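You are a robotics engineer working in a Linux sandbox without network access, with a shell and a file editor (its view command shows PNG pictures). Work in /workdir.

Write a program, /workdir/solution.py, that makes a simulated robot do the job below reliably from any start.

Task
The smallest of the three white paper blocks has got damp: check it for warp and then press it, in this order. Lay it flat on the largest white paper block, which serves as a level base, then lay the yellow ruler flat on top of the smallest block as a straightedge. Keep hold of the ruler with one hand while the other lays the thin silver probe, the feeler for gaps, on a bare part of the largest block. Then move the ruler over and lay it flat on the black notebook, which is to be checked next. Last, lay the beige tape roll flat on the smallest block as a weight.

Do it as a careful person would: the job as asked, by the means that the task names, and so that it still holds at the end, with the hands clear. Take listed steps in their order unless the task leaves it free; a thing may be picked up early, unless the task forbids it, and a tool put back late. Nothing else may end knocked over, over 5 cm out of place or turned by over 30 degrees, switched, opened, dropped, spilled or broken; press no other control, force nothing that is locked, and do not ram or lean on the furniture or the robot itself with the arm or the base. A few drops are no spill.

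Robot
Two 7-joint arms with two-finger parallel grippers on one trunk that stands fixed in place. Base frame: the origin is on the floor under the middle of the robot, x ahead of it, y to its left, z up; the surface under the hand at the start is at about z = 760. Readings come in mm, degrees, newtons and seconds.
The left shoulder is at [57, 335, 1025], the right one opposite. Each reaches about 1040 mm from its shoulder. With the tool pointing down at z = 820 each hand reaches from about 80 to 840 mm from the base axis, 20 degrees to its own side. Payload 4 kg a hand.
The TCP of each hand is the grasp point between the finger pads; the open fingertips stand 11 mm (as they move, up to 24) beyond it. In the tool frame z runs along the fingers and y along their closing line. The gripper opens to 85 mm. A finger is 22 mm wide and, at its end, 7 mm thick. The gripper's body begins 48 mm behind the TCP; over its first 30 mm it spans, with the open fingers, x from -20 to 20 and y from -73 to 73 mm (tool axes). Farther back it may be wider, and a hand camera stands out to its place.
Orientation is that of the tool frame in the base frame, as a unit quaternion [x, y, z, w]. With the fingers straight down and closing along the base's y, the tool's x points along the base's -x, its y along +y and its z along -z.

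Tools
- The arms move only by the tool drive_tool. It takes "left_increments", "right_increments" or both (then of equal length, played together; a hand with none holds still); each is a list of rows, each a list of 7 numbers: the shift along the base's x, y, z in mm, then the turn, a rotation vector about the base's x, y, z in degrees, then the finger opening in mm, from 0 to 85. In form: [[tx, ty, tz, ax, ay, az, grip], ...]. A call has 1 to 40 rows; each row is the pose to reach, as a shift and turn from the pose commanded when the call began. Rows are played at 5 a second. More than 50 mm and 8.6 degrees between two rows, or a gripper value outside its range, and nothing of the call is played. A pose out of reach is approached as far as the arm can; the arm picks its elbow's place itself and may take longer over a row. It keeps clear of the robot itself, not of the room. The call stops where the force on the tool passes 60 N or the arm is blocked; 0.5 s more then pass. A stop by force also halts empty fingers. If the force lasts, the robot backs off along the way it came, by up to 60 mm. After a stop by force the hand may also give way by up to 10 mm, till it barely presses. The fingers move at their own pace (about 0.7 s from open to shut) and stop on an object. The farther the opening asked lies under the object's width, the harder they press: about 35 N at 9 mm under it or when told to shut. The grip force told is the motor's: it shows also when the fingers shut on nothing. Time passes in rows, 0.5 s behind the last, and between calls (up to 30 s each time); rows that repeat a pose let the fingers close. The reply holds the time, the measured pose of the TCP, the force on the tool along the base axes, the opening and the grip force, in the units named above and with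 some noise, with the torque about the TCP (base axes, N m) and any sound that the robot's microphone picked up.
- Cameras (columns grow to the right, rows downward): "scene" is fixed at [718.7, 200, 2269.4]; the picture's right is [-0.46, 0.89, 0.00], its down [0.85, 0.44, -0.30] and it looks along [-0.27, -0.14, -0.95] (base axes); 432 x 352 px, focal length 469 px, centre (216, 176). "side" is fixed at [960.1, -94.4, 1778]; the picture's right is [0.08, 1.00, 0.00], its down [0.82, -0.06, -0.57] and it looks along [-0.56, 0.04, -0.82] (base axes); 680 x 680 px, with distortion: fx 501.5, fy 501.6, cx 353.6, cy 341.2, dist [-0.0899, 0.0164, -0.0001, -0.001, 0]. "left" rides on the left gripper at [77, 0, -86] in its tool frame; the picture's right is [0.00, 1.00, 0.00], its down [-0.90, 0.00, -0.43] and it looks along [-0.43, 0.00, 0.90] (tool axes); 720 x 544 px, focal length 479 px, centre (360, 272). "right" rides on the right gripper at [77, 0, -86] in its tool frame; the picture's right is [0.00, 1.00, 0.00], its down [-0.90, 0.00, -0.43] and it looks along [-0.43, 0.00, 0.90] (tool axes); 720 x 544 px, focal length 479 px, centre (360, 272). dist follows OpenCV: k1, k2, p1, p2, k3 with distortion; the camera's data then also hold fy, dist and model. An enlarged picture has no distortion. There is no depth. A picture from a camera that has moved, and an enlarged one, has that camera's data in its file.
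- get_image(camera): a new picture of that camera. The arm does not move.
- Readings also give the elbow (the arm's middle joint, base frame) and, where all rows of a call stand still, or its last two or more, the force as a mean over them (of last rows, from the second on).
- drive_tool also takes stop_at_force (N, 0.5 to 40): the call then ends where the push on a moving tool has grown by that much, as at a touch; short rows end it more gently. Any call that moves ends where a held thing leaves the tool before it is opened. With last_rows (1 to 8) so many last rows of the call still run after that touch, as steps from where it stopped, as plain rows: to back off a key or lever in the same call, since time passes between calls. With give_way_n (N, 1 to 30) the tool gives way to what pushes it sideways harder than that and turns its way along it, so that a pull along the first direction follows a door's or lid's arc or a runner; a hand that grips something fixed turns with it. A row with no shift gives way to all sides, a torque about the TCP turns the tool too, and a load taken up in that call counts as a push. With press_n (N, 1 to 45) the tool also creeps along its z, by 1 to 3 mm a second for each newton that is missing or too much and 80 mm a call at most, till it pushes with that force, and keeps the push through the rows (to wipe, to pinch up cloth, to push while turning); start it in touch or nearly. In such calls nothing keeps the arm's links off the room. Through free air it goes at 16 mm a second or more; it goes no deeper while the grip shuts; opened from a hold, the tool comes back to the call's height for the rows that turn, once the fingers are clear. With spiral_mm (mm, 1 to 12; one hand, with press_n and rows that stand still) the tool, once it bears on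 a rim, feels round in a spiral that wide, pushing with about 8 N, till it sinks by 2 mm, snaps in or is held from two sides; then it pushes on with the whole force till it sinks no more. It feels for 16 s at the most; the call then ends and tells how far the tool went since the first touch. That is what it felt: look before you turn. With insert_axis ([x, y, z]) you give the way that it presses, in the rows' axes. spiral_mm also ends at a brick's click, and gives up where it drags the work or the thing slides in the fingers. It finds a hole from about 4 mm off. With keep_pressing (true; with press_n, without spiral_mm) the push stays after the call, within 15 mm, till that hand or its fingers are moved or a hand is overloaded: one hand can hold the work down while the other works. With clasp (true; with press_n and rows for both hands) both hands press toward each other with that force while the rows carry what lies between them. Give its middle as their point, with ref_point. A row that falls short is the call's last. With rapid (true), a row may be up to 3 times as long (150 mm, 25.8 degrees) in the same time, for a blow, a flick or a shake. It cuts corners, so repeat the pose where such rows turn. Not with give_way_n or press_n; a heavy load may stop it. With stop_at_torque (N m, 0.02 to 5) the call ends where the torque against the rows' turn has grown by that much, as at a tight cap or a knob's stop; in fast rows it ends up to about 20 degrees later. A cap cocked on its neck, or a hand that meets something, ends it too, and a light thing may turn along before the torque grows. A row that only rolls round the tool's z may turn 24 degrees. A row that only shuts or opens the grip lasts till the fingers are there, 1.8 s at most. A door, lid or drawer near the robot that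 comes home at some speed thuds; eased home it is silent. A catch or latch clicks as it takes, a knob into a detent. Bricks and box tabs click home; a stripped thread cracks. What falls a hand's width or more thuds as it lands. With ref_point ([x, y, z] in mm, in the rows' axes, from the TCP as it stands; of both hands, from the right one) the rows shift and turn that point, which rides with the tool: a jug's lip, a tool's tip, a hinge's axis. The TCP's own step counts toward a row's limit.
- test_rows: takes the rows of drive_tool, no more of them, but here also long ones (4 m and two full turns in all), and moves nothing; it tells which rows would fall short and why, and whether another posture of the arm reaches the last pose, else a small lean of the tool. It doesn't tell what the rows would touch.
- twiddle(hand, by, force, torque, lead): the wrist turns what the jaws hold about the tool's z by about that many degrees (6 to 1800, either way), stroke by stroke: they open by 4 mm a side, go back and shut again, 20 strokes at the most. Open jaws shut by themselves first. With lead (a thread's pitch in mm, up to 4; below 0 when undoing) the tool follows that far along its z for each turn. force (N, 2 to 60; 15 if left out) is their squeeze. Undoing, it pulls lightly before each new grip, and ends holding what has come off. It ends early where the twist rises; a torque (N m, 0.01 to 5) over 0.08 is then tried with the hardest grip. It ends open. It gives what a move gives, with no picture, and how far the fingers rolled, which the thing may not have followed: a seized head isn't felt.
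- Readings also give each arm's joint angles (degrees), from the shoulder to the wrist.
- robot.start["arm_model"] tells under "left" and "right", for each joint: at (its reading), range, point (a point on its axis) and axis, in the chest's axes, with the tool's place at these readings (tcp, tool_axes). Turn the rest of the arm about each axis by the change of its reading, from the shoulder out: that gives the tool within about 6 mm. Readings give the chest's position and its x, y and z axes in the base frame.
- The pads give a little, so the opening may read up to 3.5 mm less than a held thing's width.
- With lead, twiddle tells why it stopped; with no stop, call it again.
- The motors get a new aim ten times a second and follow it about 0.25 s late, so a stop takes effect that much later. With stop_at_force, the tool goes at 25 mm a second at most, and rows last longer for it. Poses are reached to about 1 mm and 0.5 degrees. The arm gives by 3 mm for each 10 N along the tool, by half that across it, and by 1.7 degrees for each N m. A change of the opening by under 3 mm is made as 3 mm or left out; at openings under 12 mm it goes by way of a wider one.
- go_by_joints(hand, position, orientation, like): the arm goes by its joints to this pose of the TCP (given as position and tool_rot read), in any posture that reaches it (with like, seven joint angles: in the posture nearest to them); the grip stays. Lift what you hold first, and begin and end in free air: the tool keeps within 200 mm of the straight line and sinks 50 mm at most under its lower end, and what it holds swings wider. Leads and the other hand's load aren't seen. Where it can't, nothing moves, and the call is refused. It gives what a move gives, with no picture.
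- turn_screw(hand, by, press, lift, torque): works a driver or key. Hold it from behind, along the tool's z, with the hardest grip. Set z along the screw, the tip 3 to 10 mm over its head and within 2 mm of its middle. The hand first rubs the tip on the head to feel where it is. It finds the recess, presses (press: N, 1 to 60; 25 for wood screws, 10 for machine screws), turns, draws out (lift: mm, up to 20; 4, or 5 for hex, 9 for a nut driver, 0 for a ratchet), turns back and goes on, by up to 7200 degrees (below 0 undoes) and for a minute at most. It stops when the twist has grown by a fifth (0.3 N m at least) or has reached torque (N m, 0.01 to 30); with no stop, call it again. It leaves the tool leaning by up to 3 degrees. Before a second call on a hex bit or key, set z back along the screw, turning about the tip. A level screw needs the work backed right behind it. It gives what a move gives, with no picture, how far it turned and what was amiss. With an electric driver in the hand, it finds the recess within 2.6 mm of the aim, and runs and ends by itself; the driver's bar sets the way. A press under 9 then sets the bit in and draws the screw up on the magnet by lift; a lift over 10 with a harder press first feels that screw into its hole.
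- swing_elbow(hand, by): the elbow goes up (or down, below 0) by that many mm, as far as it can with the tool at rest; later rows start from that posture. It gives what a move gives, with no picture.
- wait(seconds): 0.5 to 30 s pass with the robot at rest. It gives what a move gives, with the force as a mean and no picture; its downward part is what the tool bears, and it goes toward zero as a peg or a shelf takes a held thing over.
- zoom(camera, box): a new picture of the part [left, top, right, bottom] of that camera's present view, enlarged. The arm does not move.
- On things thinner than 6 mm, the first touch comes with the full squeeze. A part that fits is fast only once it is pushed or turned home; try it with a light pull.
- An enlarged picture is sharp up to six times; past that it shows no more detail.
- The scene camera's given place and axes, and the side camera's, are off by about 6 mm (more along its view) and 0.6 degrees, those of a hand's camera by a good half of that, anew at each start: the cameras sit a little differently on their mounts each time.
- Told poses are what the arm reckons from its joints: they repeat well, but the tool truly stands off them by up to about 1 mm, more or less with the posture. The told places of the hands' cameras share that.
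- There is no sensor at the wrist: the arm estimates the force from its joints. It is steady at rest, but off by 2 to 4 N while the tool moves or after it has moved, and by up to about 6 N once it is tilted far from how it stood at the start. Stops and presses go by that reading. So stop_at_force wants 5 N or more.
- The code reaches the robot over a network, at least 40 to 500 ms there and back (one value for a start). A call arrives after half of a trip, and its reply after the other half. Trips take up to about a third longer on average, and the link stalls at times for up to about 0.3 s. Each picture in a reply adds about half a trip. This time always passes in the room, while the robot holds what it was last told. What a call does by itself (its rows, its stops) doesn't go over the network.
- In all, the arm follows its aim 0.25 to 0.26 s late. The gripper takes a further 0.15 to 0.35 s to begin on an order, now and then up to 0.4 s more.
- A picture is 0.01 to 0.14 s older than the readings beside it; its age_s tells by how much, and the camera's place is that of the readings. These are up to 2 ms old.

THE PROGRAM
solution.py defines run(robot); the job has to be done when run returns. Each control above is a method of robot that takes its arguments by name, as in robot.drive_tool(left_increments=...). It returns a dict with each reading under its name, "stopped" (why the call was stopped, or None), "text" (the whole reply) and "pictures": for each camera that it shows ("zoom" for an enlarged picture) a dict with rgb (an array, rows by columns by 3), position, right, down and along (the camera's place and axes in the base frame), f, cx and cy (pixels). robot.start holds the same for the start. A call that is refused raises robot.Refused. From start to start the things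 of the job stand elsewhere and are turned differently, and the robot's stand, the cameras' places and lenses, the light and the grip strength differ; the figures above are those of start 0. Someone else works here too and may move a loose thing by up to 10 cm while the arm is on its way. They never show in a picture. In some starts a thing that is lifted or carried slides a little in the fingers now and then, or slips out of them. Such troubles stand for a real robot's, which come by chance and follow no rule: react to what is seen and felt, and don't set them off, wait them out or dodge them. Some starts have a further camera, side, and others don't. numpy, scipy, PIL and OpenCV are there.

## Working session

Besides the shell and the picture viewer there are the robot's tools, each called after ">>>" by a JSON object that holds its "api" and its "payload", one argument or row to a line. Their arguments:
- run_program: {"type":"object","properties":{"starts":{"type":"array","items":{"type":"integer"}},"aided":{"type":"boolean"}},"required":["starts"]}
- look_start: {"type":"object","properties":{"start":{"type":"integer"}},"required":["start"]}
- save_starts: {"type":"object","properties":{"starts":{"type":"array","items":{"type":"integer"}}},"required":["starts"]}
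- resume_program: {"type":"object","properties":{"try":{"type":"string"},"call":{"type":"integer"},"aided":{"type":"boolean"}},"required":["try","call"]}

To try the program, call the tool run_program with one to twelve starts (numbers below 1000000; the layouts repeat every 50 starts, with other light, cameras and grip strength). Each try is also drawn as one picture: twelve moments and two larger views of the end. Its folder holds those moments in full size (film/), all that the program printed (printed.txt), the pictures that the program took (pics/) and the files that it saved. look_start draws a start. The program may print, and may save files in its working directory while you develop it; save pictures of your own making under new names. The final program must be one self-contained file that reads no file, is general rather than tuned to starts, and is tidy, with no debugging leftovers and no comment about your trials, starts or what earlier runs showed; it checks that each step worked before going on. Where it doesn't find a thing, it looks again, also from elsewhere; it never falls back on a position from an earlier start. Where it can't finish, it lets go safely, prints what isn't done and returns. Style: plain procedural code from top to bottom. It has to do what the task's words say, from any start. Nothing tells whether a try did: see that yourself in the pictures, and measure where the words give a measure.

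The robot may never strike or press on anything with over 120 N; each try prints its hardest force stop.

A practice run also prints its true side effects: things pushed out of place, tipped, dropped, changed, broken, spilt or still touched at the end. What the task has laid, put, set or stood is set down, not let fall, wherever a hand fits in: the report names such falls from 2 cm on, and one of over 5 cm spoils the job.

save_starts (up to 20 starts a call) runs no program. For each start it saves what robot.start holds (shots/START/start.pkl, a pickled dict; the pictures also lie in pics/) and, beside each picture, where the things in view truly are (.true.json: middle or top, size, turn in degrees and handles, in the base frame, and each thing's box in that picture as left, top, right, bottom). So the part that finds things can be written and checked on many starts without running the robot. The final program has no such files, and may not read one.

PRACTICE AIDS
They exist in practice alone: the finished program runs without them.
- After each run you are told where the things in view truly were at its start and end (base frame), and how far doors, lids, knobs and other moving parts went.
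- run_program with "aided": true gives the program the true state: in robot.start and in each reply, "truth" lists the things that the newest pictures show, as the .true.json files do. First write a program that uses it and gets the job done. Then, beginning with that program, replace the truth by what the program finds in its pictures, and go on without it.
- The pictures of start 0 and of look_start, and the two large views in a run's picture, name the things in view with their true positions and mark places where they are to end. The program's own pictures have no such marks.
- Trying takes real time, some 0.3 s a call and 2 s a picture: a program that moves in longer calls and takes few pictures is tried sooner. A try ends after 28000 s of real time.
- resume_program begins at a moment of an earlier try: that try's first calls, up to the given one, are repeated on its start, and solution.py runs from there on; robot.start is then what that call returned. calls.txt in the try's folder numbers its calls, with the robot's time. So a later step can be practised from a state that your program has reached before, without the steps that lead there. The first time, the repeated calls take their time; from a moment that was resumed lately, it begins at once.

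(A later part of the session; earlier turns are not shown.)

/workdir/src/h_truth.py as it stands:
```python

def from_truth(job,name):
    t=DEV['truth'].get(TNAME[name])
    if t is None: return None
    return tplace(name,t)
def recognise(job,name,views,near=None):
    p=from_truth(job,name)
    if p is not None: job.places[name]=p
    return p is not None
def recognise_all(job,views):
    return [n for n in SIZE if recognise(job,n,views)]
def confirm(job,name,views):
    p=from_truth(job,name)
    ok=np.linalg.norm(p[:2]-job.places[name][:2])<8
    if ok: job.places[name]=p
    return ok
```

```bash
cd /workdir && ls -la . src runs && cat build.sh && cat src/a_head.py
```

```text
.:
total 92
drwxr-xr-x  9 agent agent  4096 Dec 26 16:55 .
drwxr-xr-x 22 root  root   4096 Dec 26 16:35 ..
drwxr-xr-x  2 agent agent  4096 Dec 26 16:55 __pycache__
-rw-r--r--  1 agent agent  1131 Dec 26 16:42 base.py
-rwxr-xr-x  1 agent agent   298 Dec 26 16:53 build.sh
-rw-r--r--  1 agent agent   268 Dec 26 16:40 common.py
drwxr-xr-x  2 agent agent  4096 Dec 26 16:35 pics
drwxr-xr-x 16 agent agent  4096 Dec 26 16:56 runs
drwxr-xr-x 32 agent agent  4096 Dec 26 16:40 shots
-rw-r--r--  1 agent agent 40715 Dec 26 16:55 solution.py
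drwxr-xr-x  2 agent agent  4096 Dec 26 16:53 src
drwxr-xr-x  3 agent agent  4096 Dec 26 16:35 start0
-rw-r--r--  1 agent agent   905 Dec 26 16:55 summ.py
drwxr-xr-x  2 agent agent  4096 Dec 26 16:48 v

runs:
total 64
drwxr-xr-x 16 agent agent 4096 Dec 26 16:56 .
drwxr-xr-x  9 agent agent 4096 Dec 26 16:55 ..
drwxr-xr-x  4 agent agent 4096 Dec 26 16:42 003_start0
drwxr-xr-x  4 agent agent 4096 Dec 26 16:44 004_start0
drwxr-xr-x  4 agent agent 4096 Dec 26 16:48 005_start0
drwxr-xr-x  4 agent agent 4096 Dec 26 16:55 006_start0
drwxr-xr-x  4 agent agent 4096 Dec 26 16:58 007_start1
drwxr-xr-x  4 agent agent 4096 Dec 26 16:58 007_start10
drwxr-xr-x  4 agent agent 4096 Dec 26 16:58 007_start11
drwxr-xr-x  4 agent agent 4096 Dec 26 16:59 007_start15
drwxr-xr-x  4 agent agent 4096 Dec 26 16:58 007_start2
drwxr-xr-x  4 agent agent 4096 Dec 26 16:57 007_start20
drwxr-xr-x  4 agent agent 4096 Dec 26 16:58 007_start23
drwxr-xr-x  4 agent agent 4096 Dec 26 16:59 007_start3
drwxr-xr-x  4 agent agent 4096 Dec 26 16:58 007_start6
drwxr-xr-x  4 agent agent 4096 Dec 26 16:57 007_start8

src:
total 64
drwxr-xr-x 2 agent agent  4096 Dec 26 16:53 .
drwxr-xr-x 9 agent agent  4096 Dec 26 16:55 ..
-rw-r--r-- 1 agent agent  9018 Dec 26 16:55 a_head.py
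-rw-r--r-- 1 agent agent  5046 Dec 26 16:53 b_sight.py
-rw-r--r-- 1 agent agent     0 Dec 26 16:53 c_find.py
-rw-r--r-- 1 agent agent  2554 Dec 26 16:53 d_look.py
-rw-r--r-- 1 agent agent 19449 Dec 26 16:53 e_job.py
-rw-r--r-- 1 agent agent  4158 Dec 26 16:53 h_log.py
-rw-r--r-- 1 agent agent   490 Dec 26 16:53 h_truth.py
#!/bin/bash
# build.sh truth|log|final
cd /workdir/src
cat a_head.py b_sight.py c_find.py d_look.py e_job.py > ../solution.py
[ "$1" = truth ] && cat h_truth.py h_log.py >> ../solution.py
[ "$1" = log ] && cat h_log.py >> ../solution.py
python3 -m py_compile ../solution.py && wc -l ../solution.py
"""Check the small paper block for warp, then press it under the tape roll.

Lengths are in mm and angles in degrees, in the base frame. A thing's place is
[x, y, heading of its long side, height of its underside]. A hand's pose is
(TCP position, yaw, lean): yaw is the way its camera faces, and lean tips the
tool about that direction.
"""
from types import SimpleNamespace

import cv2
import numpy as np
from scipy.optimize import least_squares
from scipy.spatial.transform import Rotation

TABLE = 760.0
SIDE = {"left": 1, "right": -1}
SHOULDER = {"left": np.array([57.0, 335.0, 1025.0]), "right": np.array([57.0, -335.0, 1025.0])}
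ARM_LENGTH = 725.0       # shoulder to wrist, not quite stretched
HAND_LENGTH = 309.0      # wrist to TCP
OPEN = 85.0

# Length, width and height. The probe's are those of its handle.
SIZE = {
    "large block": (260.0, 180.0, 10.0),
    "small block": (150.0, 105.0, 10.0),
    "notebook": (210.0, 152.0, 11.0),
    "ruler": (312.0, 34.0, 3.0),
    "probe": (96.0, 6.5, 6.5),
    "tape": (112.0, 112.0, 25.0),
}
NEEDLE = 44.0            # the probe's thin end, ahead of its handle
TAPE_WALL = 18.0

HOVER = TABLE + 65.0     # fingertip height for the last look at a thing
CARRY = TABLE + 36.0     # fingertip height with a load: just over all that lies about
LOOKOUT = 430.0          # camera height over the table for a wide view
CLASP_LEAN = 15.0
CLASP_FORCE = 22.0
TRIES = 5

MAP_BOX = (130.0, 850.0, -820.0, 900.0)      # x from, x to, y from, y to


# ---------------------------------------------------------------- geometry

def heading(angle):
    return np.array([np.cos(np.radians(angle)), np.sin(np.radians(angle))])


def bearing(vector):
    return np.degrees(np.arctan2(vector[1], vector[0]))


def wrap(angle, period=360.0):
    return (angle + period / 2) % period - period / 2


def to_base(place, points):
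    """Points given along and across a thing, as base x and y."""
    return place[:2] + np.asarray(points) @ np.array([heading(place[2]), heading(place[2] + 90)])


def to_thing(place, points):
    return (np.asarray(points) - place[:2]) @ np.array([heading(place[2]), heading(place[2] + 90)]).T


def at_height(points, z):
    points = np.asarray(points, float)
    return np.concatenate([points, np.broadcast_to(z, points.shape[:-1])[..., None]], axis=-1)


def patch(u_from, u_to, v_from, v_to, step=4.0):
    """Points that cover a rectangle, its rim included."""
    u = np.linspace(u_from, u_to, int(abs(u_to - u_from) / step) + 2)
    v = np.linspace(v_from, v_to, int(abs(v_to - v_from) / step) + 2)
    return np.stack(np.meshgrid(u, v), axis=-1).reshape(-1, 2)


def footprint(name, grow=0.0):
    """The corners of a thing's outer outline, in its own axes."""
    u, v = SIZE[name][0] / 2 + grow, SIZE[name][1] / 2 + grow
    if name == "tape":
        return u * heading(np.arange(0, 360, 10)).T
    ahead = u + (NEEDLE if name == "probe" else 0.0)
    return np.array([[-u, -v], [ahead, -v], [ahead, v], [-u, v]])


def lies_within(job, points, name, margin=0.0):
    half = np.array(SIZE[name][:2]) / 2 - margin
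    return bool(np.all(np.abs(to_thing(job.places[name], points)) <= half))


def top_of(job, name):
    return job.places[name][3] + SIZE[name][2]


def support_under(job, name, point):
    """The height of the table, block or notebook that carries a thing at this point."""
    flat = ["large block", "notebook", "small block"]
    below = flat[:2] if name == "small block" else [] if name in flat else flat
    return max([TABLE] + [top_of(job, other) for other in below
                          if other in job.places and lies_within(job, point, other)])


def tip_length(gap):
    """How far the fingertips stand beyond the TCP at this opening."""
    return np.interp(gap, [0, 12, 25, 40, 55, 70, 85], [23.9, 24.2, 23.8, 22.3, 19.9, 16.2, 10.8])


def attitude(yaw, lean=0.0):
    return Rotation.from_euler("ZXY", [yaw, lean, 180.0], degrees=True)


def easy_yaw(hand, point, yaw, period=180.0):
    """The least turned yaw of this direction that keeps the wrist off its end stop."""
    limit = bearing(point[:2] - SHOULDER[hand][:2]) - 20.0 * SIDE[hand]
    return limit + SIDE[hand] * ((SIDE[hand] * (yaw - limit)) % period)


def in_reach(hand, pose):
    wrist = pose[0] - attitude(pose[1], pose[2]).apply([0.0, 0.0, HAND_LENGTH])
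    return np.linalg.norm(wrist - SHOULDER[hand]) < ARM_LENGTH


# ------------------------------------------------------------------ motion

def position(job, hand):
    return np.array(job.now[hand + "_position"], float)


def rotation(job, hand):
    return Rotation.from_quat(job.now[hand + "_tool_rot"])


def gap(job, hand):
    return job.now[hand + "_finger_gap"]


def tip_height(job, hand):
    return position(job, hand)[2] - tip_length(gap(job, hand))


def drive(job, rows, **options):
    """Play rows, and keep count of each wrist's whole turns."""
    increments = {hand + "_increments": np.round(hand_rows, 3).tolist() for hand, hand_rows in rows.items()}
    job.now = job.robot.drive_tool(**increments, **options)
    for hand in rows:
        job.yaw[hand] += wrap(bearing(rotation(job, hand).apply([-1.0, 0.0, 0.0])) - job.yaw[hand])
    return job.now["stopped"]


def row_to(job, hand, point, yaw, lean):
    turn = (attitude(yaw, lean) * rotation(job, hand).inv()).as_rotvec(degrees=True)
    return [*(point - position(job, hand)), *turn, job.grip[hand]]


def move(job, goals, step=45.0, **options):
    """Take each hand straight to its pose. Returns why it was stopped, or None."""
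    count = 1
    starts = {}
    for hand, (point, yaw, lean) in goals.items():
        upright = Rotation.from_euler("z", -job.yaw[hand], degrees=True) * rotation(job, hand)
        across = upright.apply([0.0, 1.0, 0.0])
        starts[hand] = np.array([*position(job, hand), job.yaw[hand], bearing(across[1:])])
        way = np.array([*point, yaw, lean]) - starts[hand]
        count = max(count, np.linalg.norm(way[:3]) / step, np.linalg.norm(way[3:]) / 7.0)
    shares = np.linspace(0.0, 1.0, int(np.ceil(count)) + 1)[1:]
    for part in np.array_split(shares, int(np.ceil(len(shares) / 22))):
        rows = {}
        for hand, (point, yaw, lean) in goals.items():
            poses = starts[hand] + np.outer(part, np.array([*point, yaw, lean]) - starts[hand])
            rows[hand] = [row_to(job, hand, pose[:3], pose[3], pose[4]) for pose in poses]
            job.lean[hand] = lean
        if drive(job, rows, **options):
            return job.now["stopped"]
    return None


def at_level(job, hand, z):
    """The hand's present pose with its fingertips at this height."""
    point = position(job, hand)
    point[2] = z + tip_length(gap(job, hand))
    return point, job.yaw[hand], job.lean[hand]


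def travel(job, goals):
    """Move through free air, rising first from among the things on the table."""
    low = {hand: at_level(job, hand, CARRY) for hand in goals if tip_height(job, hand) < CARRY - 4.0}
    step = 25.0 if any(job.held[hand] for hand in goals) else 45.0
    if low and move(job, low, step=12.0):
        return False
    if move(job, goals, step=step):
        return False
    return all(np.linalg.norm(position(job, hand) - goal[0]) < 6.0 for hand, goal in goals.items())


def set_grip(job, hand, opening):
    job.grip[hand] = opening
    drive(job, {hand: [[0, 0, 0, 0, 0, 0, opening]] * 2})


def touch_down(job, hand, point, yaw, surface, lean=0.0):
    """Lower the hand over a point till it is felt to bear on something. Returns the fingertips' height."""
    tip = tip_length(gap(job, hand))
    goal = {hand: (at_height(point, TABLE + tip - 6.0), yaw, lean)}
    stopped_at = np.inf
    while move(job, goal, step=3.0, stop_at_force=6.0):
        height = tip_height(job, hand)
        if height < surface + 1.5 or height > stopped_at - 1.0:
            break
        stopped_at = height
    return tip_height(job, hand)


def holds(job, hand):
    """Whether the hand still has its load; fingers that have lost it close up."""
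    name = job.held[hand]
    if name:
        width = TAPE_WALL if name == "tape" else SIZE[name][1]
        if not width - 4.0 < gap(job, hand) < width + 4.0:
            print(f"The {name} is not in the {hand} hand.")
            job.held[hand] = None
    return job.held[hand] is not None


def let_go(job, hand):
    """Open a little where the load rests, and lift the fingers straight off it."""
    set_grip(job, hand, min(OPEN, gap(job, hand) + 12.0))
    job.held[hand] = None
    move(job, {hand: at_level(job, hand, HOVER + 20.0)}, step=15.0)


def park(job, *hands):
    """Take hands out to their own sides: high when empty, low with a load."""
    goals = {}
    for hand in hands:
        point = np.array([430.0, 450.0 * SIDE[hand]])
        if job.held[hand]:
            goals[hand] = (at_height(point, CARRY + 24.0), easy_yaw(hand, point, job.yaw[hand]), 0.0)
        else:
            goals[hand] = (at_height(point, TABLE + 220.0), 45.0 * SIDE[hand], 0.0)
    travel(job, goals)
```

```bash
cd /workdir && cat src/b_sight.py src/d_look.py
```

```text
# ---------------------------------------------------------------- pictures

def project(view, points):
    """Pixel columns and rows of base points, after the camera's measured mounting error."""
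    seen = (np.asarray(points, float) - view.origin) @ view.axes.T
    seen = (seen - view.mount[:3]) @ Rotation.from_rotvec(view.mount[3:], degrees=True).as_matrix()
    return view.centre + view.focal * seen[..., :2] / np.maximum(seen[..., 2:], 1.0)


def blank_out(view, points):
    pixels = np.clip(project(view, points), -5000, 5000).astype(np.int32)
    cv2.fillConvexPoly(view.clear, cv2.convexHull(pixels), 0.0)


def box_corners(x, y, z):
    return np.stack(np.meshgrid(x, y, z), axis=-1).reshape(-1, 3).astype(float)


def hide_robot(job, view):
    """Mark the parts of a picture that fingers, loads and the other arm may cover."""
    for hand in SIDE:
        tcp, tool = position(job, hand), rotation(job, hand)
        inner, tip = gap(job, hand) / 2 - 7.0, tip_length(gap(job, hand))
        parts = []
        for side in (-1, 1):
            parts.append(box_corners([-17, 18], side * np.array([inner, inner + 29]), [tip - 50, tip + 2]))
            parts.append(box_corners([-20, 20], side * np.array([inner, 78]), [-60, tip - 42]))
        if job.held[hand] in ("ruler", "probe"):
            half = SIZE[job.held[hand]][1] / 2 + 5.0
            parts.append(box_corners([-170, 120], [-half, half], [tip - 6, tip]))
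        if job.held[hand] == "tape":
            parts.append(box_corners([-62, 62], [-110, 110], [tip - 25, tip + 5]))
        if hand != view.hand:
            parts.append(box_corners([-55, 95], [-60, 60], [-HAND_LENGTH - 50, -60]))
        for part in parts:
            blank_out(view, tcp + tool.apply(part))


def take_view(job, hand):
    picture = job.robot.get_image(camera=hand)["pictures"][hand]
    rgb = cv2.GaussianBlur(np.asarray(picture["rgb"], np.float32), (0, 0), 0.8)
    view = SimpleNamespace(
        hand=hand, rgb=rgb, clear=np.ones(rgb.shape[:2], np.float32), mount=job.mount[hand],
        origin=np.array(picture["position"], float), focal=picture["f"],
        axes=np.array([picture["right"], picture["down"], picture["along"]], float),
        centre=np.array([picture["cx"], picture["cy"]]) - 0.5)
    hide_robot(job, view)
    return view


def sample(image, pixels):
    return cv2.remap(image, pixels.astype(np.float32), None, cv2.INTER_LINEAR)


def grid(box, cell):
    x, y = np.arange(box[0], box[1], cell), np.arange(box[2], box[3], cell)
    return np.stack(np.meshgrid(x, y, indexing="ij"), axis=-1)


def ramp(value, zero, one):
    return np.clip((value - zero) / (one - zero), 0.0, 1.0)


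def matness(rgb):
    """How much each pixel looks like the teal desk mat, lit or in shadow."""
    red, green, blue = np.moveaxis(rgb, -1, 0)
    return ramp((np.minimum(green, blue * 1.3) - red) / (green + red + 12.0), 0.1, 0.22)


# ------------------------------------------------------- the map of the desk

def map_cells(points):
    """Columns and rows of base points in the desk's map, which has a cell a millimetre."""
    return (np.asarray(points) - [MAP_BOX[0], MAP_BOX[2]])[..., ::-1]


def bare_mat(view):
    """Which cells of the map the view shows, and which of them as bare mat."""
    pixels = project(view, at_height(grid(MAP_BOX, 1.0), TABLE + 2.0))
    shown = sample(view.clear, pixels) > 0.99
    return shown, shown & (sample(matness(view.rgb), pixels) > 0.5)


def update_map(job, views):
    shown, bare = np.any([bare_mat(view) for view in views], axis=0)
    job.taken[shown] = ~bare[shown]


def outline_desk(job):
    """Keep the extent of the mat: the flush rim and the floor beyond it are in no one's way."""
    bare = cv2.morphologyEx((~job.taken).astype(np.uint8), cv2.MORPH_OPEN, np.ones((15, 15), np.uint8))
    mat = cv2.fillConvexPoly(np.zeros_like(bare), cv2.convexHull(cv2.findNonZero(bare)), 1)
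    job.mat = cv2.erode(mat, np.ones((9, 9), np.uint8)) > 0


def room_around(job, *names):
    """Each map cell's distance from the nearest thing other than the named ones."""
    taken = (job.taken & job.mat).astype(np.uint8)
    for name in names:
        corners = to_base(job.places[name], footprint(name, grow=3.0 + 0.5 * SIZE[name][2]))
        cv2.fillConvexPoly(taken, np.round(map_cells(corners)).astype(np.int32), 0)
    taken = cv2.morphologyEx(taken, cv2.MORPH_OPEN, np.ones((3, 3), np.uint8))
    for other, place in job.places.items():
        if other not in names and other not in job.held.values() and place[3] + SIZE[other][2] > job.places[names[0]][3]:
            corners = to_base(place, footprint(other))
            cv2.fillConvexPoly(taken, np.round(map_cells(corners)).astype(np.int32), 1)
    outside = cv2.distanceTransform(1 - taken, cv2.DIST_L2, 5)
    return outside - cv2.distanceTransform(taken, cv2.DIST_L2, 5)


def clearance(room, points):
    columns, rows = np.round(map_cells(points)).astype(int).T
    return room[np.clip(rows, 0, room.shape[0] - 1), np.clip(columns, 0, room.shape[1] - 1)].min()


# ----------------------------------------------------------------- looking

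def lookout_pose(hand, point, turn=0.0, height=LOOKOUT):
    """A pose from which the hand's camera has this point of the table in the clear part of its view."""
    yaw = bearing(point - SHOULDER[hand][:2]) + SIDE[hand] * (10.0 + turn)
    pose = (at_height(point - (0.34 * height - 77.0) * heading(yaw), TABLE + height - 86.0), yaw, 0.0)
    while not in_reach(hand, pose):
        pose[0][:2] -= 10.0 * heading(bearing(pose[0][:2] - SHOULDER[hand][:2]))
    return pose


def survey(job):
    """Look over the whole near part of the desk with both hands, and find what can be found."""
    views = []
    for hand in SIDE:
        job.grip[hand] = job.grip[hand] if job.held[hand] else OPEN
    for x, y, yaw in ((380.0, 150.0, -10.0), (480.0, 190.0, 90.0), (380.0, 520.0, 15.0)):
        travel(job, {hand: (np.array([x, y * side, TABLE + 370.0]), yaw * side, 0.0) for hand, side in SIDE.items()})
        views += [take_view(job, hand) for hand in SIDE]
    found = recognise_all(job, views)
    update_map(job, views)
    outline_desk(job)
    return found


def find(job, hand, name):
    """Look for a thing from above: where it was last, then from other sides, then all over the desk."""
    last = job.places[name][:2] if name in job.places else np.array([480.0, 250.0 * SIDE[hand]])
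    if not job.held[hand]:
        job.grip[hand] = OPEN
    views = []
    for shift, turn, height in (((0, 0), 0.0, LOOKOUT), ((0, 0), 80.0, LOOKOUT), ((-60, 0), 30.0, 300.0), ((80, 0), 0.0, 300.0)):
        travel(job, {hand: lookout_pose(hand, last + shift, turn, height)})
        views.append(take_view(job, hand))
        if recognise(job, name, views[-1:], last) or (len(views) > 1 and recognise(job, name, views, last)):
            update_map(job, views)
            return
    if name not in survey(job):
        raise RuntimeError(f"the {name} is not to be found")
    park(job, "left", "right")


def still_there(job, name, *hands):
    """Take a close look from where the hands stand: is the thing where it was?"""
    views = [take_view(job, hand) for hand in hands]
    if not confirm(job, name, views):
        return False
    update_map(job, views)
    return True


def locate(job, hand, name):
    """Look down on a thing where it should be, and search for it if it is not there."""
    job.grip[hand] = OPEN
    travel(job, {hand: lookout_pose(hand, job.places[name][:2], height=340.0)})
    if not still_there(job, name, hand):
        find(job, hand, name)
```

```bash
cd /workdir && cat src/e_job.py
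```

```text
# -------------------------------------------------------- choosing the grips

def pinch(name, along, aside, opening, turn=0.0):
    """A one-handed grip: its middle and yaw in the thing's axes, and the room that the fingers need."""
    fingers = np.vstack([patch(-12, 12, opening / 2, opening / 2 + 13), patch(-12, 12, -opening / 2 - 13, -opening / 2)])
    middle = to_base(np.array([0.0, 0.0, turn]), [along, aside])
    return SimpleNamespace(middle=middle, turn=turn, opening=opening, cost=0.0,
                           fingers=to_base(np.array([*middle, turn]), fingers))


def grips_on(name):
    """All the ways to take a thing, each with a cost for being off balance or a tight fit."""
    length, width, _ = SIZE[name]
    grips = []
    if name == "small block":
        for turn, half in ((0.0, length / 2), (90.0, width / 2)):
            for aside in (0.0, -12.0, 12.0):
                grip = SimpleNamespace(middle=aside * heading(turn + 90), turn=turn, half=half, cost=abs(aside) / 4)
                fingers = np.vstack([patch(half + 4, half + 26, -12, 12), patch(-half - 26, -half - 4, -12, 12)])
                grip.fingers = to_base(np.array([*grip.middle, turn]), fingers)
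                grips.append(grip)
    elif name == "tape":
        for turn in np.arange(0.0, 360.0, 20.0):
            grips.append(pinch(name, 0.0, (width - TAPE_WALL) / 2, TAPE_WALL + 18.0, turn))
    else:
        for along in (0.0, -12.0, 12.0, -24.0, 24.0):
            for play, aside in ((6.0, 0.0), (4.0, 0.0), (4.0, -1.5), (4.0, 1.5)):
                grips.append(pinch(name, along, aside, width + 2 * play))
                grips[-1].cost = abs(along) / 8 + (6.0 - play) / 2 + abs(aside) / 2
    return grips


def pinch_pose(hand, place, grip, z):
    point = to_base(place, grip.middle)
    return at_height(point, z + tip_length(grip.opening)), easy_yaw(hand, point, place[2] + grip.turn), 0.0


def clasp_poses(middle, line, half, z):
    """Both shut hands leaning in on a block, their tips half its span from its middle and at height z."""
    poses = {}
    for hand, side in SIDE.items():
        yaw, lean = line - 90.0, -side * CLASP_LEAN
        inner, outer = attitude(yaw, lean).apply([[0.0, -7.0 * side, 24.0], [0.0, 7.0 * side, 24.0]])
        poses[hand] = (at_height(middle + side * half * heading(line) - inner[:2], z - outer[2]), yaw, lean)
    return poses


def clasp_line(place, grip):
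    """The direction from the right hand to the left one."""
    return 105.0 + wrap(place[2] + grip.turn - 105.0, 180.0)


def grip_merit(job, hand, name, place, grip, room):
    """Room for the fingers less the grip's cost; under zero the grip is of no use."""
    free = clearance(room, to_base(place, grip.fingers))
    cost = grip.cost
    if name == "small block":
        line = clasp_line(place, grip)
        poses = clasp_poses(to_base(place, grip.middle), line, grip.half + 12.0, place[3])
        if not 45.0 < line < 150.0 or not all(in_reach(side, pose) for side, pose in poses.items()):
            return -100.0
        cost += abs(line - 100.0) / 15
    else:
        pose = pinch_pose(hand, place, grip, HOVER)
        if not in_reach(hand, pose):
            return -100.0
        if name == "tape":
            cost += abs(wrap(bearing(pose[0][:2] - place[:2]) + 130.0)) / 30
    return 20.0 + min(free, 8.0) - cost if free >= 1.0 else free - 1.0 - cost / 10


def best_grip(job, hand, name, place, room):
    grips = grips_on(name)
    merits = [grip_merit(job, hand, name, place, grip, room) for grip in grips]
    return max(merits), grips[int(np.argmax(merits))]


def slide_free(job, hand, name, room):
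    """Press a thing that is hemmed in with the shut fingertips, and slide it to where it can be taken."""
    place = job.places[name]
    length, width, _ = SIZE[name]
    body = to_base(place, patch(-length / 2, length / 2, -width / 2, width / 2, step=6.0))
    least = min(2.0, clearance(room, body) - 1.0)
    choices = []
    for way in heading(place[2] + np.arange(0.0, 360.0, 30.0)).T:
        for distance in (8.0, 16.0, 24.0, 36.0, 48.0, 64.0):
            shifted = place + [*(distance * way), 0.0, 0.0]
            if clearance(room, body + distance * way) < least or clearance(job.mat, to_base(shifted, patch(-15, 15, -15, 15))) == 0:
                break
            choices.append((best_grip(job, hand, name, shifted, room)[0] - distance / 10, *(distance * way)))
    if not choices or max(choices)[0] < 0.0:
        return False
    shift = np.array(max(choices)[1:])
    yaw = easy_yaw(hand, place, place[2])
    job.grip[hand] = 0.0
    travel(job, {hand: (at_height(place[:2], HOVER + 24.0), yaw, 0.0)})
    if still_there(job, name, hand):
        place = job.places[name]
        touch_down(job, hand, place[:2], yaw, top_of(job, name))
        shares = [0.0, 0.0, 0.0, *np.linspace(0.0, 1.0, int(np.linalg.norm(shift) / 4) + 2)]
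        drive(job, {hand: [[*(share * shift), 0, 0, 0, 0, 0] for share in shares]}, press_n=8.0)
        move(job, {hand: at_level(job, hand, HOVER)}, step=15.0)
        job.places[name] = place + [*shift, 0.0, 0.0]
    return True


def choose_grip(job, hand, name):
    """The best grip on a thing, after sliding it clear of its neighbours if need be."""
    for _ in range(3):
        room = room_around(job, name)
        merit, grip = best_grip(job, hand, name, job.places[name], room)
        if merit > 0.0 or name == "tape" or not slide_free(job, hand, name, room):
            break
        find(job, hand, name)
    merit, grip = best_grip(job, hand, name, job.places[name], room_around(job, name))
    if merit <= -100.0:
        raise RuntimeError(f"the {name} is out of reach")
    return grip


# ------------------------------------------------------ carrying in one hand

def try_pinch(job, hand, name, grip):
    """Feel for the surface beside a thing, shut the fingers just above it and lift."""
    place = job.places[name]
    point, yaw, _ = pinch_pose(hand, place, grip, HOVER)
    move(job, {hand: (at_height(point[:2], top_of(job, name) + 18.0 + tip_length(grip.opening)), yaw, 0.0)}, step=15.0)
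    surface = touch_down(job, hand, point[:2], yaw, place[3])
    if surface > place[3] + 2.5:
        print(f"The fingers met something beside the {name}.")
        return False
    width = TAPE_WALL if name == "tape" else SIZE[name][1]
    level = surface + (4.0 if name == "tape" else 0.6)
    for _ in range(3):
        rise = level + tip_length(width) - position(job, hand)[2]
        if abs(rise) < 0.25:
            break
        drive(job, {hand: [[0, 0, rise, 0, 0, 0, job.grip[hand]]]})
    set_grip(job, hand, max(0.0, width - 12.0))
    job.held[hand] = name
    if holds(job, hand):
        job.hang[hand] = tip_height(job, hand) - surface
        job.offset[hand] = to_thing(np.array([*position(job, hand)[:2], yaw]), place[:2] + to_base(place, grip.middle) - point[:2])
        job.offset[hand] = np.array([job.offset[hand][0], job.offset[hand][1] if name == "tape" else 0.0, wrap(place[2] - yaw)])
        move(job, {hand: at_level(job, hand, CARRY + job.hang[hand])}, step=8.0)
    return holds(job, hand)


def pick_up(job, hand, name):
    for _ in range(TRIES):
        grip = choose_grip(job, hand, name)
        job.grip[hand] = grip.opening
        if travel(job, {hand: pinch_pose(hand, job.places[name], grip, HOVER)}) and still_there(job, name, hand):
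            if try_pinch(job, hand, name, grip):
                return
            job.grip[hand] = grip.opening
        find(job, hand, name)
    raise RuntimeError(f"the {name} could not be picked up")


def carry_pose(job, hand, point, yaw, lean=0.0):
    """The pose that carries the middle of the hand's load over a point."""
    tcp = point - to_base(np.array([0.0, 0.0, yaw]), job.offset[hand][:2])
    tips = at_height(tcp, CARRY + job.hang[hand])
    return tips - attitude(yaw, lean).apply([0.0, 0.0, tip_length(gap(job, hand))]), yaw, lean


def note_load(job, hand):
    """Keep a load's place up with the hand, so that it is looked for where it came down."""
    name = job.held[hand]
    tips = position(job, hand) + rotation(job, hand).apply([0.0, 0.0, tip_length(gap(job, hand))])
    point = to_base(np.array([*tips[:2], job.yaw[hand]]), job.offset[hand][:2])
    job.places[name] = np.array([*point, job.yaw[hand] + job.offset[hand][2], support_under(job, name, point)])


def lay_on(job, hand, base, plan):
    """Carry the load to where plan says on the base, and lower it till it rests. The grip is kept."""
    for _ in range(TRIES):
        pose = plan(job)
        arrived = travel(job, {hand: pose})
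        note_load(job, hand)
        if not holds(job, hand):
            return False
        if arrived and still_there(job, base, hand):
            pose = plan(job)
            expected = top_of(job, base) + job.hang[hand]
            level = touch_down(job, hand, pose[0][:2], pose[1], expected, pose[2])
            note_load(job, hand)
            if not holds(job, hand):
                return False
            if abs(level - expected) < 4.0:
                return True
            print(f"The {job.held[hand]} came down {level - expected:.0f} mm off the top of the {base}.")
        find(job, hand, base)
    raise RuntimeError(f"the {job.held[hand]} could not be laid on the {base}")


# ---------------------------------------------------------- where things go

def far_end(job):
    """The large block's long direction, pointing away from the right arm."""
    large = job.places["large block"]
    return 45.0 + wrap(large[2] - 45.0, 180.0)


def small_block_goal(job, grip):
    """Middle and clasp line for the small block: square on the large one, and toward its far end."""
    axis = far_end(job)
    line = 92.0 + wrap(axis - 92.0, 90.0)
    lengthwise = abs(wrap(line - grip.turn - axis, 180.0)) < 45.0
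    return job.places["large block"][:2] + (40.0 if lengthwise else 50.0) * heading(axis), line


def bare_end(job):
    """The direction from the small block to the roomier end of the large one."""
    large = job.places["large block"]
    return large[2] + (180.0 if to_thing(large, job.places["small block"][:2])[0] > 0.0 else 0.0)


def ruler_on_block(job):
    way = bare_end(job)
    point = job.places["small block"][:2] - 6.0 * heading(way)
    return carry_pose(job, "left", point, easy_yaw("left", point, way + 90.0))


def probe_on_block(job):
    """Across the large block's bare end, with the right hand leaning away from the left one."""
    way = bare_end(job)
    point = job.places["large block"][:2] + (SIZE["large block"][0] / 2 - 32.0) * heading(way)
    yaw = easy_yaw("right", point, way + 90.0)
    point = point - NEEDLE / 2 * heading(yaw + job.offset["right"][2])
    return carry_pose(job, "right", point, yaw, 10.0 * np.sign(wrap(yaw - way)))


def ruler_on_notebook(job):
    """Along the notebook, off its spiral, and with the ends clear of the things around it."""
    notebook = job.places["notebook"]
    room = room_around(job, "notebook")
    length, width, _ = SIZE["ruler"]
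    body = patch(-length / 2, length / 2, -width / 2, width / 2)
    choices = []
    for turn in (0.0, -10.0, 10.0, -20.0, 20.0):
        for along in (0.0, -12.0, 12.0, -24.0, 24.0):
            place = np.array([*to_base(notebook, [along, 0.0]), notebook[2] + turn])
            choices.append((min(clearance(room, to_base(place, body)), 15.0) - abs(turn) / 4 - abs(along) / 4, *place))
    point, yaw = np.array(max(choices)[1:3]), max(choices)[3]
    return carry_pose(job, "left", point, easy_yaw("left", point, yaw))


def tape_on_block(job):
    point = job.places["small block"][:2]
    return carry_pose(job, "right", point, easy_yaw("right", point, job.yaw["right"], 360.0))


# --------------------------------------------------- carrying in both hands

def clasp_middle(job):
    return (position(job, "left") + position(job, "right")) / 2


def clasped(job, grip):
    """Whether both hands press, and stand the block's span apart."""
    apart = position(job, "left") - position(job, "right")
    squeeze = (np.array(job.now["left_contact_force"]) - job.now["right_contact_force"]) @ apart / np.linalg.norm(apart) / 2
    return squeeze > 5.0 and 10.0 < np.linalg.norm(apart) - 2 * grip.half < 30.0


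def clasp_move(job, shift, turn=0.0, step=10.0, settle=2):
    """Shift and turn what the hands press between them."""
    count = int(np.clip(np.ceil(max(np.linalg.norm(shift) / step, abs(turn) / 2.5)), 1, 40 - settle))
    shares = [0.5 - 0.5 * np.cos(np.pi * min(1.0, (row + 1) / count)) for row in range(count + settle)]
    rows = [[*(share * np.asarray(shift)), 0.0, 0.0, share * turn, 0.0] for share in shares]
    middle = (clasp_middle(job) - position(job, "right")).tolist()
    return drive(job, {"left": rows, "right": rows}, clasp=True, press_n=CLASP_FORCE, ref_point=middle)


def unclasp(job):
    """Ease both hands off sideways, then lift them."""
    way = at_height(heading(bearing(position(job, "left") - position(job, "right"))), 0.0)
    drive(job, {hand: [[*(side * out * way), 0, 0, 0, 0] for out in range(4, 25, 4)] for hand, side in SIDE.items()})
    move(job, {hand: at_level(job, hand, HOVER) for hand in SIDE}, step=15.0)
    job.clasping = False


def try_clasp(job, grip):
    """Take the small block between both hands and set it on the large one. False if it did not get there."""
    job.grip.update(left=0.0, right=0.0)
    place = job.places["small block"]
    if not travel(job, clasp_poses(to_base(place, grip.middle), clasp_line(place, grip), grip.half + 5.0, HOVER)):
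        return False
    if not still_there(job, "small block", "left", "right"):
        return False
    place = job.places["small block"]
    middle, line = to_base(place, grip.middle), clasp_line(place, grip)
    move(job, clasp_poses(middle, line, grip.half + 4.0, place[3] + 28.0), step=15.0)
    beside = clasp_poses(middle, line, grip.half + 4.0, place[3] + 1.5)
    for _ in range(3):
        if not move(job, beside, step=3.0, stop_at_force=7.0):
            break
    if any(position(job, hand)[2] > pose[0][2] + 2.0 for hand, pose in beside.items()):
        print("A hand met something beside the small block.")
        return False

    job.clasping = True
    rest = clasp_middle(job)[2] - place[3]
    clasp_move(job, np.zeros(3), settle=14)
    if clasped(job, grip):
        clasp_move(job, [0.0, 0.0, CARRY - 4.0 + rest - clasp_middle(job)[2]], step=4.0)
    arrived = False
    for _ in range(3):
        if not clasped(job, grip):
            break
        goal, goal_line = small_block_goal(job, grip)
        goal = to_base(np.array([*goal, goal_line - line + place[2]]), grip.middle)
        now_line = bearing(position(job, "left") - position(job, "right"))
        clasp_move(job, at_height(goal - clasp_middle(job)[:2], 0.0), wrap(goal_line - now_line))
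        arrived = np.linalg.norm(goal - clasp_middle(job)[:2]) < 6.0
        if arrived:
            break
    turned = place[2] + wrap(bearing(position(job, "left") - position(job, "right")) - line)
    point = to_base(np.array([*clasp_middle(job)[:2], turned]), -grip.middle)
    job.places["small block"] = np.array([*point, turned, support_under(job, "small block", point)])
    if clasped(job, grip):
        clasp_move(job, [0.0, 0.0, job.places["small block"][3] + rest - 1.0 - clasp_middle(job)[2]], step=3.0)
    unclasp(job)
    return arrived


# ---------------------------------------------------------------- the steps

def small_block_is_laid(job):
    corners = to_base(job.places["small block"], footprint("small block"))
    along = to_thing(job.places["large block"], corners)[:, 0]
    bare = SIZE["large block"][0] / 2 - min(along.max(), -along.min())
    return lies_within(job, corners, "large block", margin=1.0) and bare > 75.0


def lay_small_block(job):
    for _ in range(TRIES):
        try_clasp(job, choose_grip(job, "right", "small block"))
        park(job, "left")
        locate(job, "right", "large block")
        locate(job, "right", "small block")
        if small_block_is_laid(job):
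            return
    raise RuntimeError("the small block could not be laid on the large one")


def probe_is_laid(job):
    points = to_base(job.places["probe"], patch(-SIZE["probe"][0] / 2, SIZE["probe"][0] / 2 + NEEDLE, 0.0, 0.0))
    touches = any(lies_within(job, point, "small block", margin=-6.0) for point in points)
    return lies_within(job, points, "large block") and not touches


def check_for_warp(job):
    """Hold the ruler on the small block with the left hand while the right one lays the probe."""
    for _ in range(TRIES):
        if not holds(job, "right"):
            park(job, "left")
            pick_up(job, "right", "probe")
            park(job, "right")
        if not holds(job, "left"):
            pick_up(job, "left", "ruler")
        if not holds(job, "right") or not lay_on(job, "left", "small block", ruler_on_block):
            continue
        if not lay_on(job, "right", "large block", probe_on_block):
            continue
        let_go(job, "right")
        laid = still_there(job, "probe", "right") and probe_is_laid(job)
        if laid and holds(job, "left"):
            park(job, "right")
            return
    raise RuntimeError("the probe could not be laid while the ruler was held")


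def move_onto(job, hand, name, base, plan, off_middle):
    """Lay a thing on a base, let go, and see that it lies there."""
    for _ in range(TRIES):
        if not holds(job, hand):
            pick_up(job, hand, name)
        laid = lay_on(job, hand, base, plan)
        if laid:
            let_go(job, hand)
        locate(job, hand, name)
        if laid and np.linalg.norm(job.places[name][:2] - job.places[base][:2]) < off_middle:
            park(job, hand)
            return
    raise RuntimeError(f"the {name} could not be laid on the {base}")


def give_up(job):
    """Set down whatever is held where it is, and take the hands away."""
    if job.clasping:
        unclasp(job)
    for hand in SIDE:
        if holds(job, hand):
            note_load(job, hand)
            touch_down(job, hand, position(job, hand)[:2], job.yaw[hand], TABLE, job.lean[hand])
            let_go(job, hand)
    park(job, "left", "right")


def run(robot):
    job = SimpleNamespace(
        robot=robot, now=robot.start, places={}, clasping=False,
        taken=np.ones(grid(MAP_BOX, 1.0).shape[:2], bool), mat=None,
        mount={hand: np.zeros(6) for hand in SIDE}, grip=dict.fromkeys(SIDE, OPEN),
        yaw=dict.fromkeys(SIDE, 0.0), lean=dict.fromkeys(SIDE, 0.0),
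        held=dict.fromkeys(SIDE), hang={}, offset={})
    to_do = ["lay the small block on the large one", "hold the ruler on it and lay the probe",
             "lay the ruler on the notebook", "lay the tape on the small block"]
    try:
        found = survey(job)
        for name in SIZE:
            if name not in found:
                find(job, "left" if name in ("ruler", "notebook") else "right", name)
        lay_small_block(job)
        to_do.pop(0)
        check_for_warp(job)
        to_do.pop(0)
        move_onto(job, "left", "ruler", "notebook", ruler_on_notebook, 40.0)
        to_do.pop(0)
        move_onto(job, "right", "tape", "small block", tape_on_block, 15.0)
        print("Done.")
    except (RuntimeError, robot.Refused) as reason:
        print(f"Stopped: {reason}. Not done: {'; '.join(to_do)}.")
        give_up(job)
```

```bash
cd /workdir && cat src/h_truth.py src/h_log.py summ.py common.py
```

```text
def from_truth(job,name):
    t=DEV['truth'].get(TNAME[name])
    if t is None: return None
    return tplace(name,t)
def recognise(job,name,views,near=None):
    p=from_truth(job,name)
    if p is not None: job.places[name]=p
    return p is not None
def recognise_all(job,views):
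    return [n for n in SIZE if recognise(job,n,views)]
def confirm(job,name,views):
    p=from_truth(job,name)
    ok=np.linalg.norm(p[:2]-job.places[name][:2])<8
    if ok: job.places[name]=p
    return ok

# ======== development harness ========
import pickle, sys, time, builtins, traceback
DEV={'truth':{}, 'n':0, 'views':[], 'last':{}}
TNAME={'large block':'large paper block','small block':'postcard block','notebook':'notebook','ruler':'ruler','probe':'stirring probe','tape':'masking tape'}
_log=open('log.txt','w')
def log(*a):
    builtins.print(*a,file=_log,flush=True)
def print(*a):
    log('PRINT',*a); builtins.print(*a)
def tplace(name,t):
    yaw=t['yaw']+(90 if name=='notebook' else 0); c=np.array(t['centre'][:2],float)
    if name=='probe': c=c-22*heading(yaw)
    return np.array([*c,yaw,t['centre'][2]-{'large block':5,'small block':5,'notebook':6,'ruler':1.4,'probe':3.6,'tape':12.4}[name]])
def _truth(r):
    for t in r.get('truth') or []:
        if t['name'] in TNAME.values():
            o=DEV['truth'].get(t['name'])
            if o and (np.linalg.norm(np.array(o['centre'])-t['centre'])>1.5 or abs(o['tilt']-t['tilt'])>1 or abs(wrap(o['yaw']-t['yaw']))>1.5):
                log('        >>',t['name'],t['centre'],t['yaw'],'tilt',t['tilt'])
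            DEV['truth'][t['name']]=t
_drive=drive
def drive(job,rows,**o):
    s=_drive(job,rows,**o); r=job.now; DEV['n']+=1
    who=[f.name for f in traceback.extract_stack()[:-1] if f.name not in('move','travel','drive','w')][-1]
    log(f"    {DEV['n']} t{r['time']} {who}",*[f"|{h[0]} {r[h+'_position']} y{job.yaw[h]:.0f} F{r[h+'_contact_force']} g{r[h+'_finger_gap']}" for h in rows],
        (s or '').replace('the force on the tool changed by as much as was asked','touch').split('; the commanded')[0], *[l for l in r['text'].splitlines() if any(k in l for k in ('short','sound','heard','thud'))])
    _truth(r); return s
_take=take_view
def take_view(job,hand):
    g=job.robot.get_image; box={}
    class P:
        def get_image(self,**k): box['r']=g(**k); return box['r']
    rb=job.robot; job.robot=P()
    try: v=_take(job,hand)
    finally: job.robot=rb
    DEV['n']+=1; _truth(box['r']); p=box['r']['pictures'][hand]
    who=[f.name for f in traceback.extract_stack()[:-1] if f.name not in('w','<listcomp>')][-3:]
    rec=dict(hand=hand,pic={k:(cv2.imencode('.png',np.asarray(x))[1] if k=='rgb' else x) for k,x in p.items()},now={k:x for k,x in job.now.items() if k not in('pictures','truth','text')},
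             held=dict(job.held),truth=dict(DEV['truth']),who=who,places={k:x.copy() for k,x in job.places.items()},subject=DEV.get('subject'),mount=job.mount[hand].copy())
    v.index=len(DEV['views']); DEV['views'].append(rec); log('    view',v.index,hand,who[-1],DEV.get('subject'))
    return v
def _wrap(fn):
    f=globals()[fn]
    def w(job,*a,**k):
        names=[x for x in a if isinstance(x,str) and x in SIZE]
        if names: DEV['subject']=names[0]
        quiet=fn in('confirm','recognise','choose_grip','still_there')
        if not quiet: log(fn,*[x for x in a if isinstance(x,str)])
        t0=time.process_time(); r=f(job,*a,**k)
        if fn in('confirm','recognise','recognise_all'):
            for n in (names or SIZE):
                t=DEV['truth'].get(TNAME[n]); p=job.places.get(n)
                e=None if t is None or p is None else p-tplace(n,t)
                if e is not None: e[2]=0 if n=='tape' else wrap(e[2],360 if n=='probe' else 180)
                log('  ',fn,n,bool(r) if names else n in r,None if p is None else np.round(p,1).tolist(),'ERR',None if e is None else np.round(e,1).tolist(),f'cpu {time.process_time()-t0:.1f}')
        elif fn=='choose_grip':
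            log('   grip',names[0],'mid',np.round(r.middle,1),'turn',r.turn,'open',getattr(r,'opening',None),'free',round(float(clearance(room_around(job,names[0]),to_base(job.places[names[0]],r.fingers))),1))
        elif fn in('try_pinch','try_clasp','lay_on','slide_free'): log('  ->',fn,r)
        return r
    globals()[fn]=w
for _f in 'survey find locate still_there confirm recognise recognise_all choose_grip slide_free try_pinch pick_up lay_on try_clasp move_onto give_up'.split(): _wrap(_f)
_run=run
def run(robot):
    _truth(robot.start); DEV['t0']=dict(DEV['truth'])
    try: _run(robot)
    finally:
        pickle.dump(DEV['views'],open('views.pkl','wb'))
import sys,glob,re,os
# summary of the last N runs: notable lines only
n=int(sys.argv[1]); ds=sorted(glob.glob('runs/*'),key=lambda d:(int(os.path.basename(d).split('_')[0]),))[-n:]
for d in ds:
    if not os.path.exists(d+'/log.txt'): print('==',d,'no log'); continue
    L=open(d+'/log.txt').read().splitlines(); print('==',d,len(L))
    for i,l in enumerate(L):
        bad=any(k in l for k in ('PRINT','False','slide_free','give_up','short','sound','thud')) or ('stopped' in l and not l.rstrip().endswith('touch')) or l.startswith('find')
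        m=re.search(r'free (-?[\d.]+)',l)
        if m and float(m.group(1))<5: bad=True
        m=re.search(r'ERR \[(.*)\]',l)
        if m:
            e=[abs(float(x)) for x in m.group(1).split(',')]
            if max(e[:2])>float(os.environ.get('TOL',4)) or e[2]>2 or e[3]>3: bad=True
        if bad and 'PRINT Done' not in l: print('  ',i,l.strip()[:200])
import pickle, json, glob, os, numpy as np, cv2
def load(i): return pickle.load(open(f'shots/{i}/start.pkl','rb'))
def truth(i):
    d={}
    for f in glob.glob(f'shots/{i}/pics/*.true.json'):
        for t in json.load(open(f))['things']: d[t['name']]=t
    return d
```

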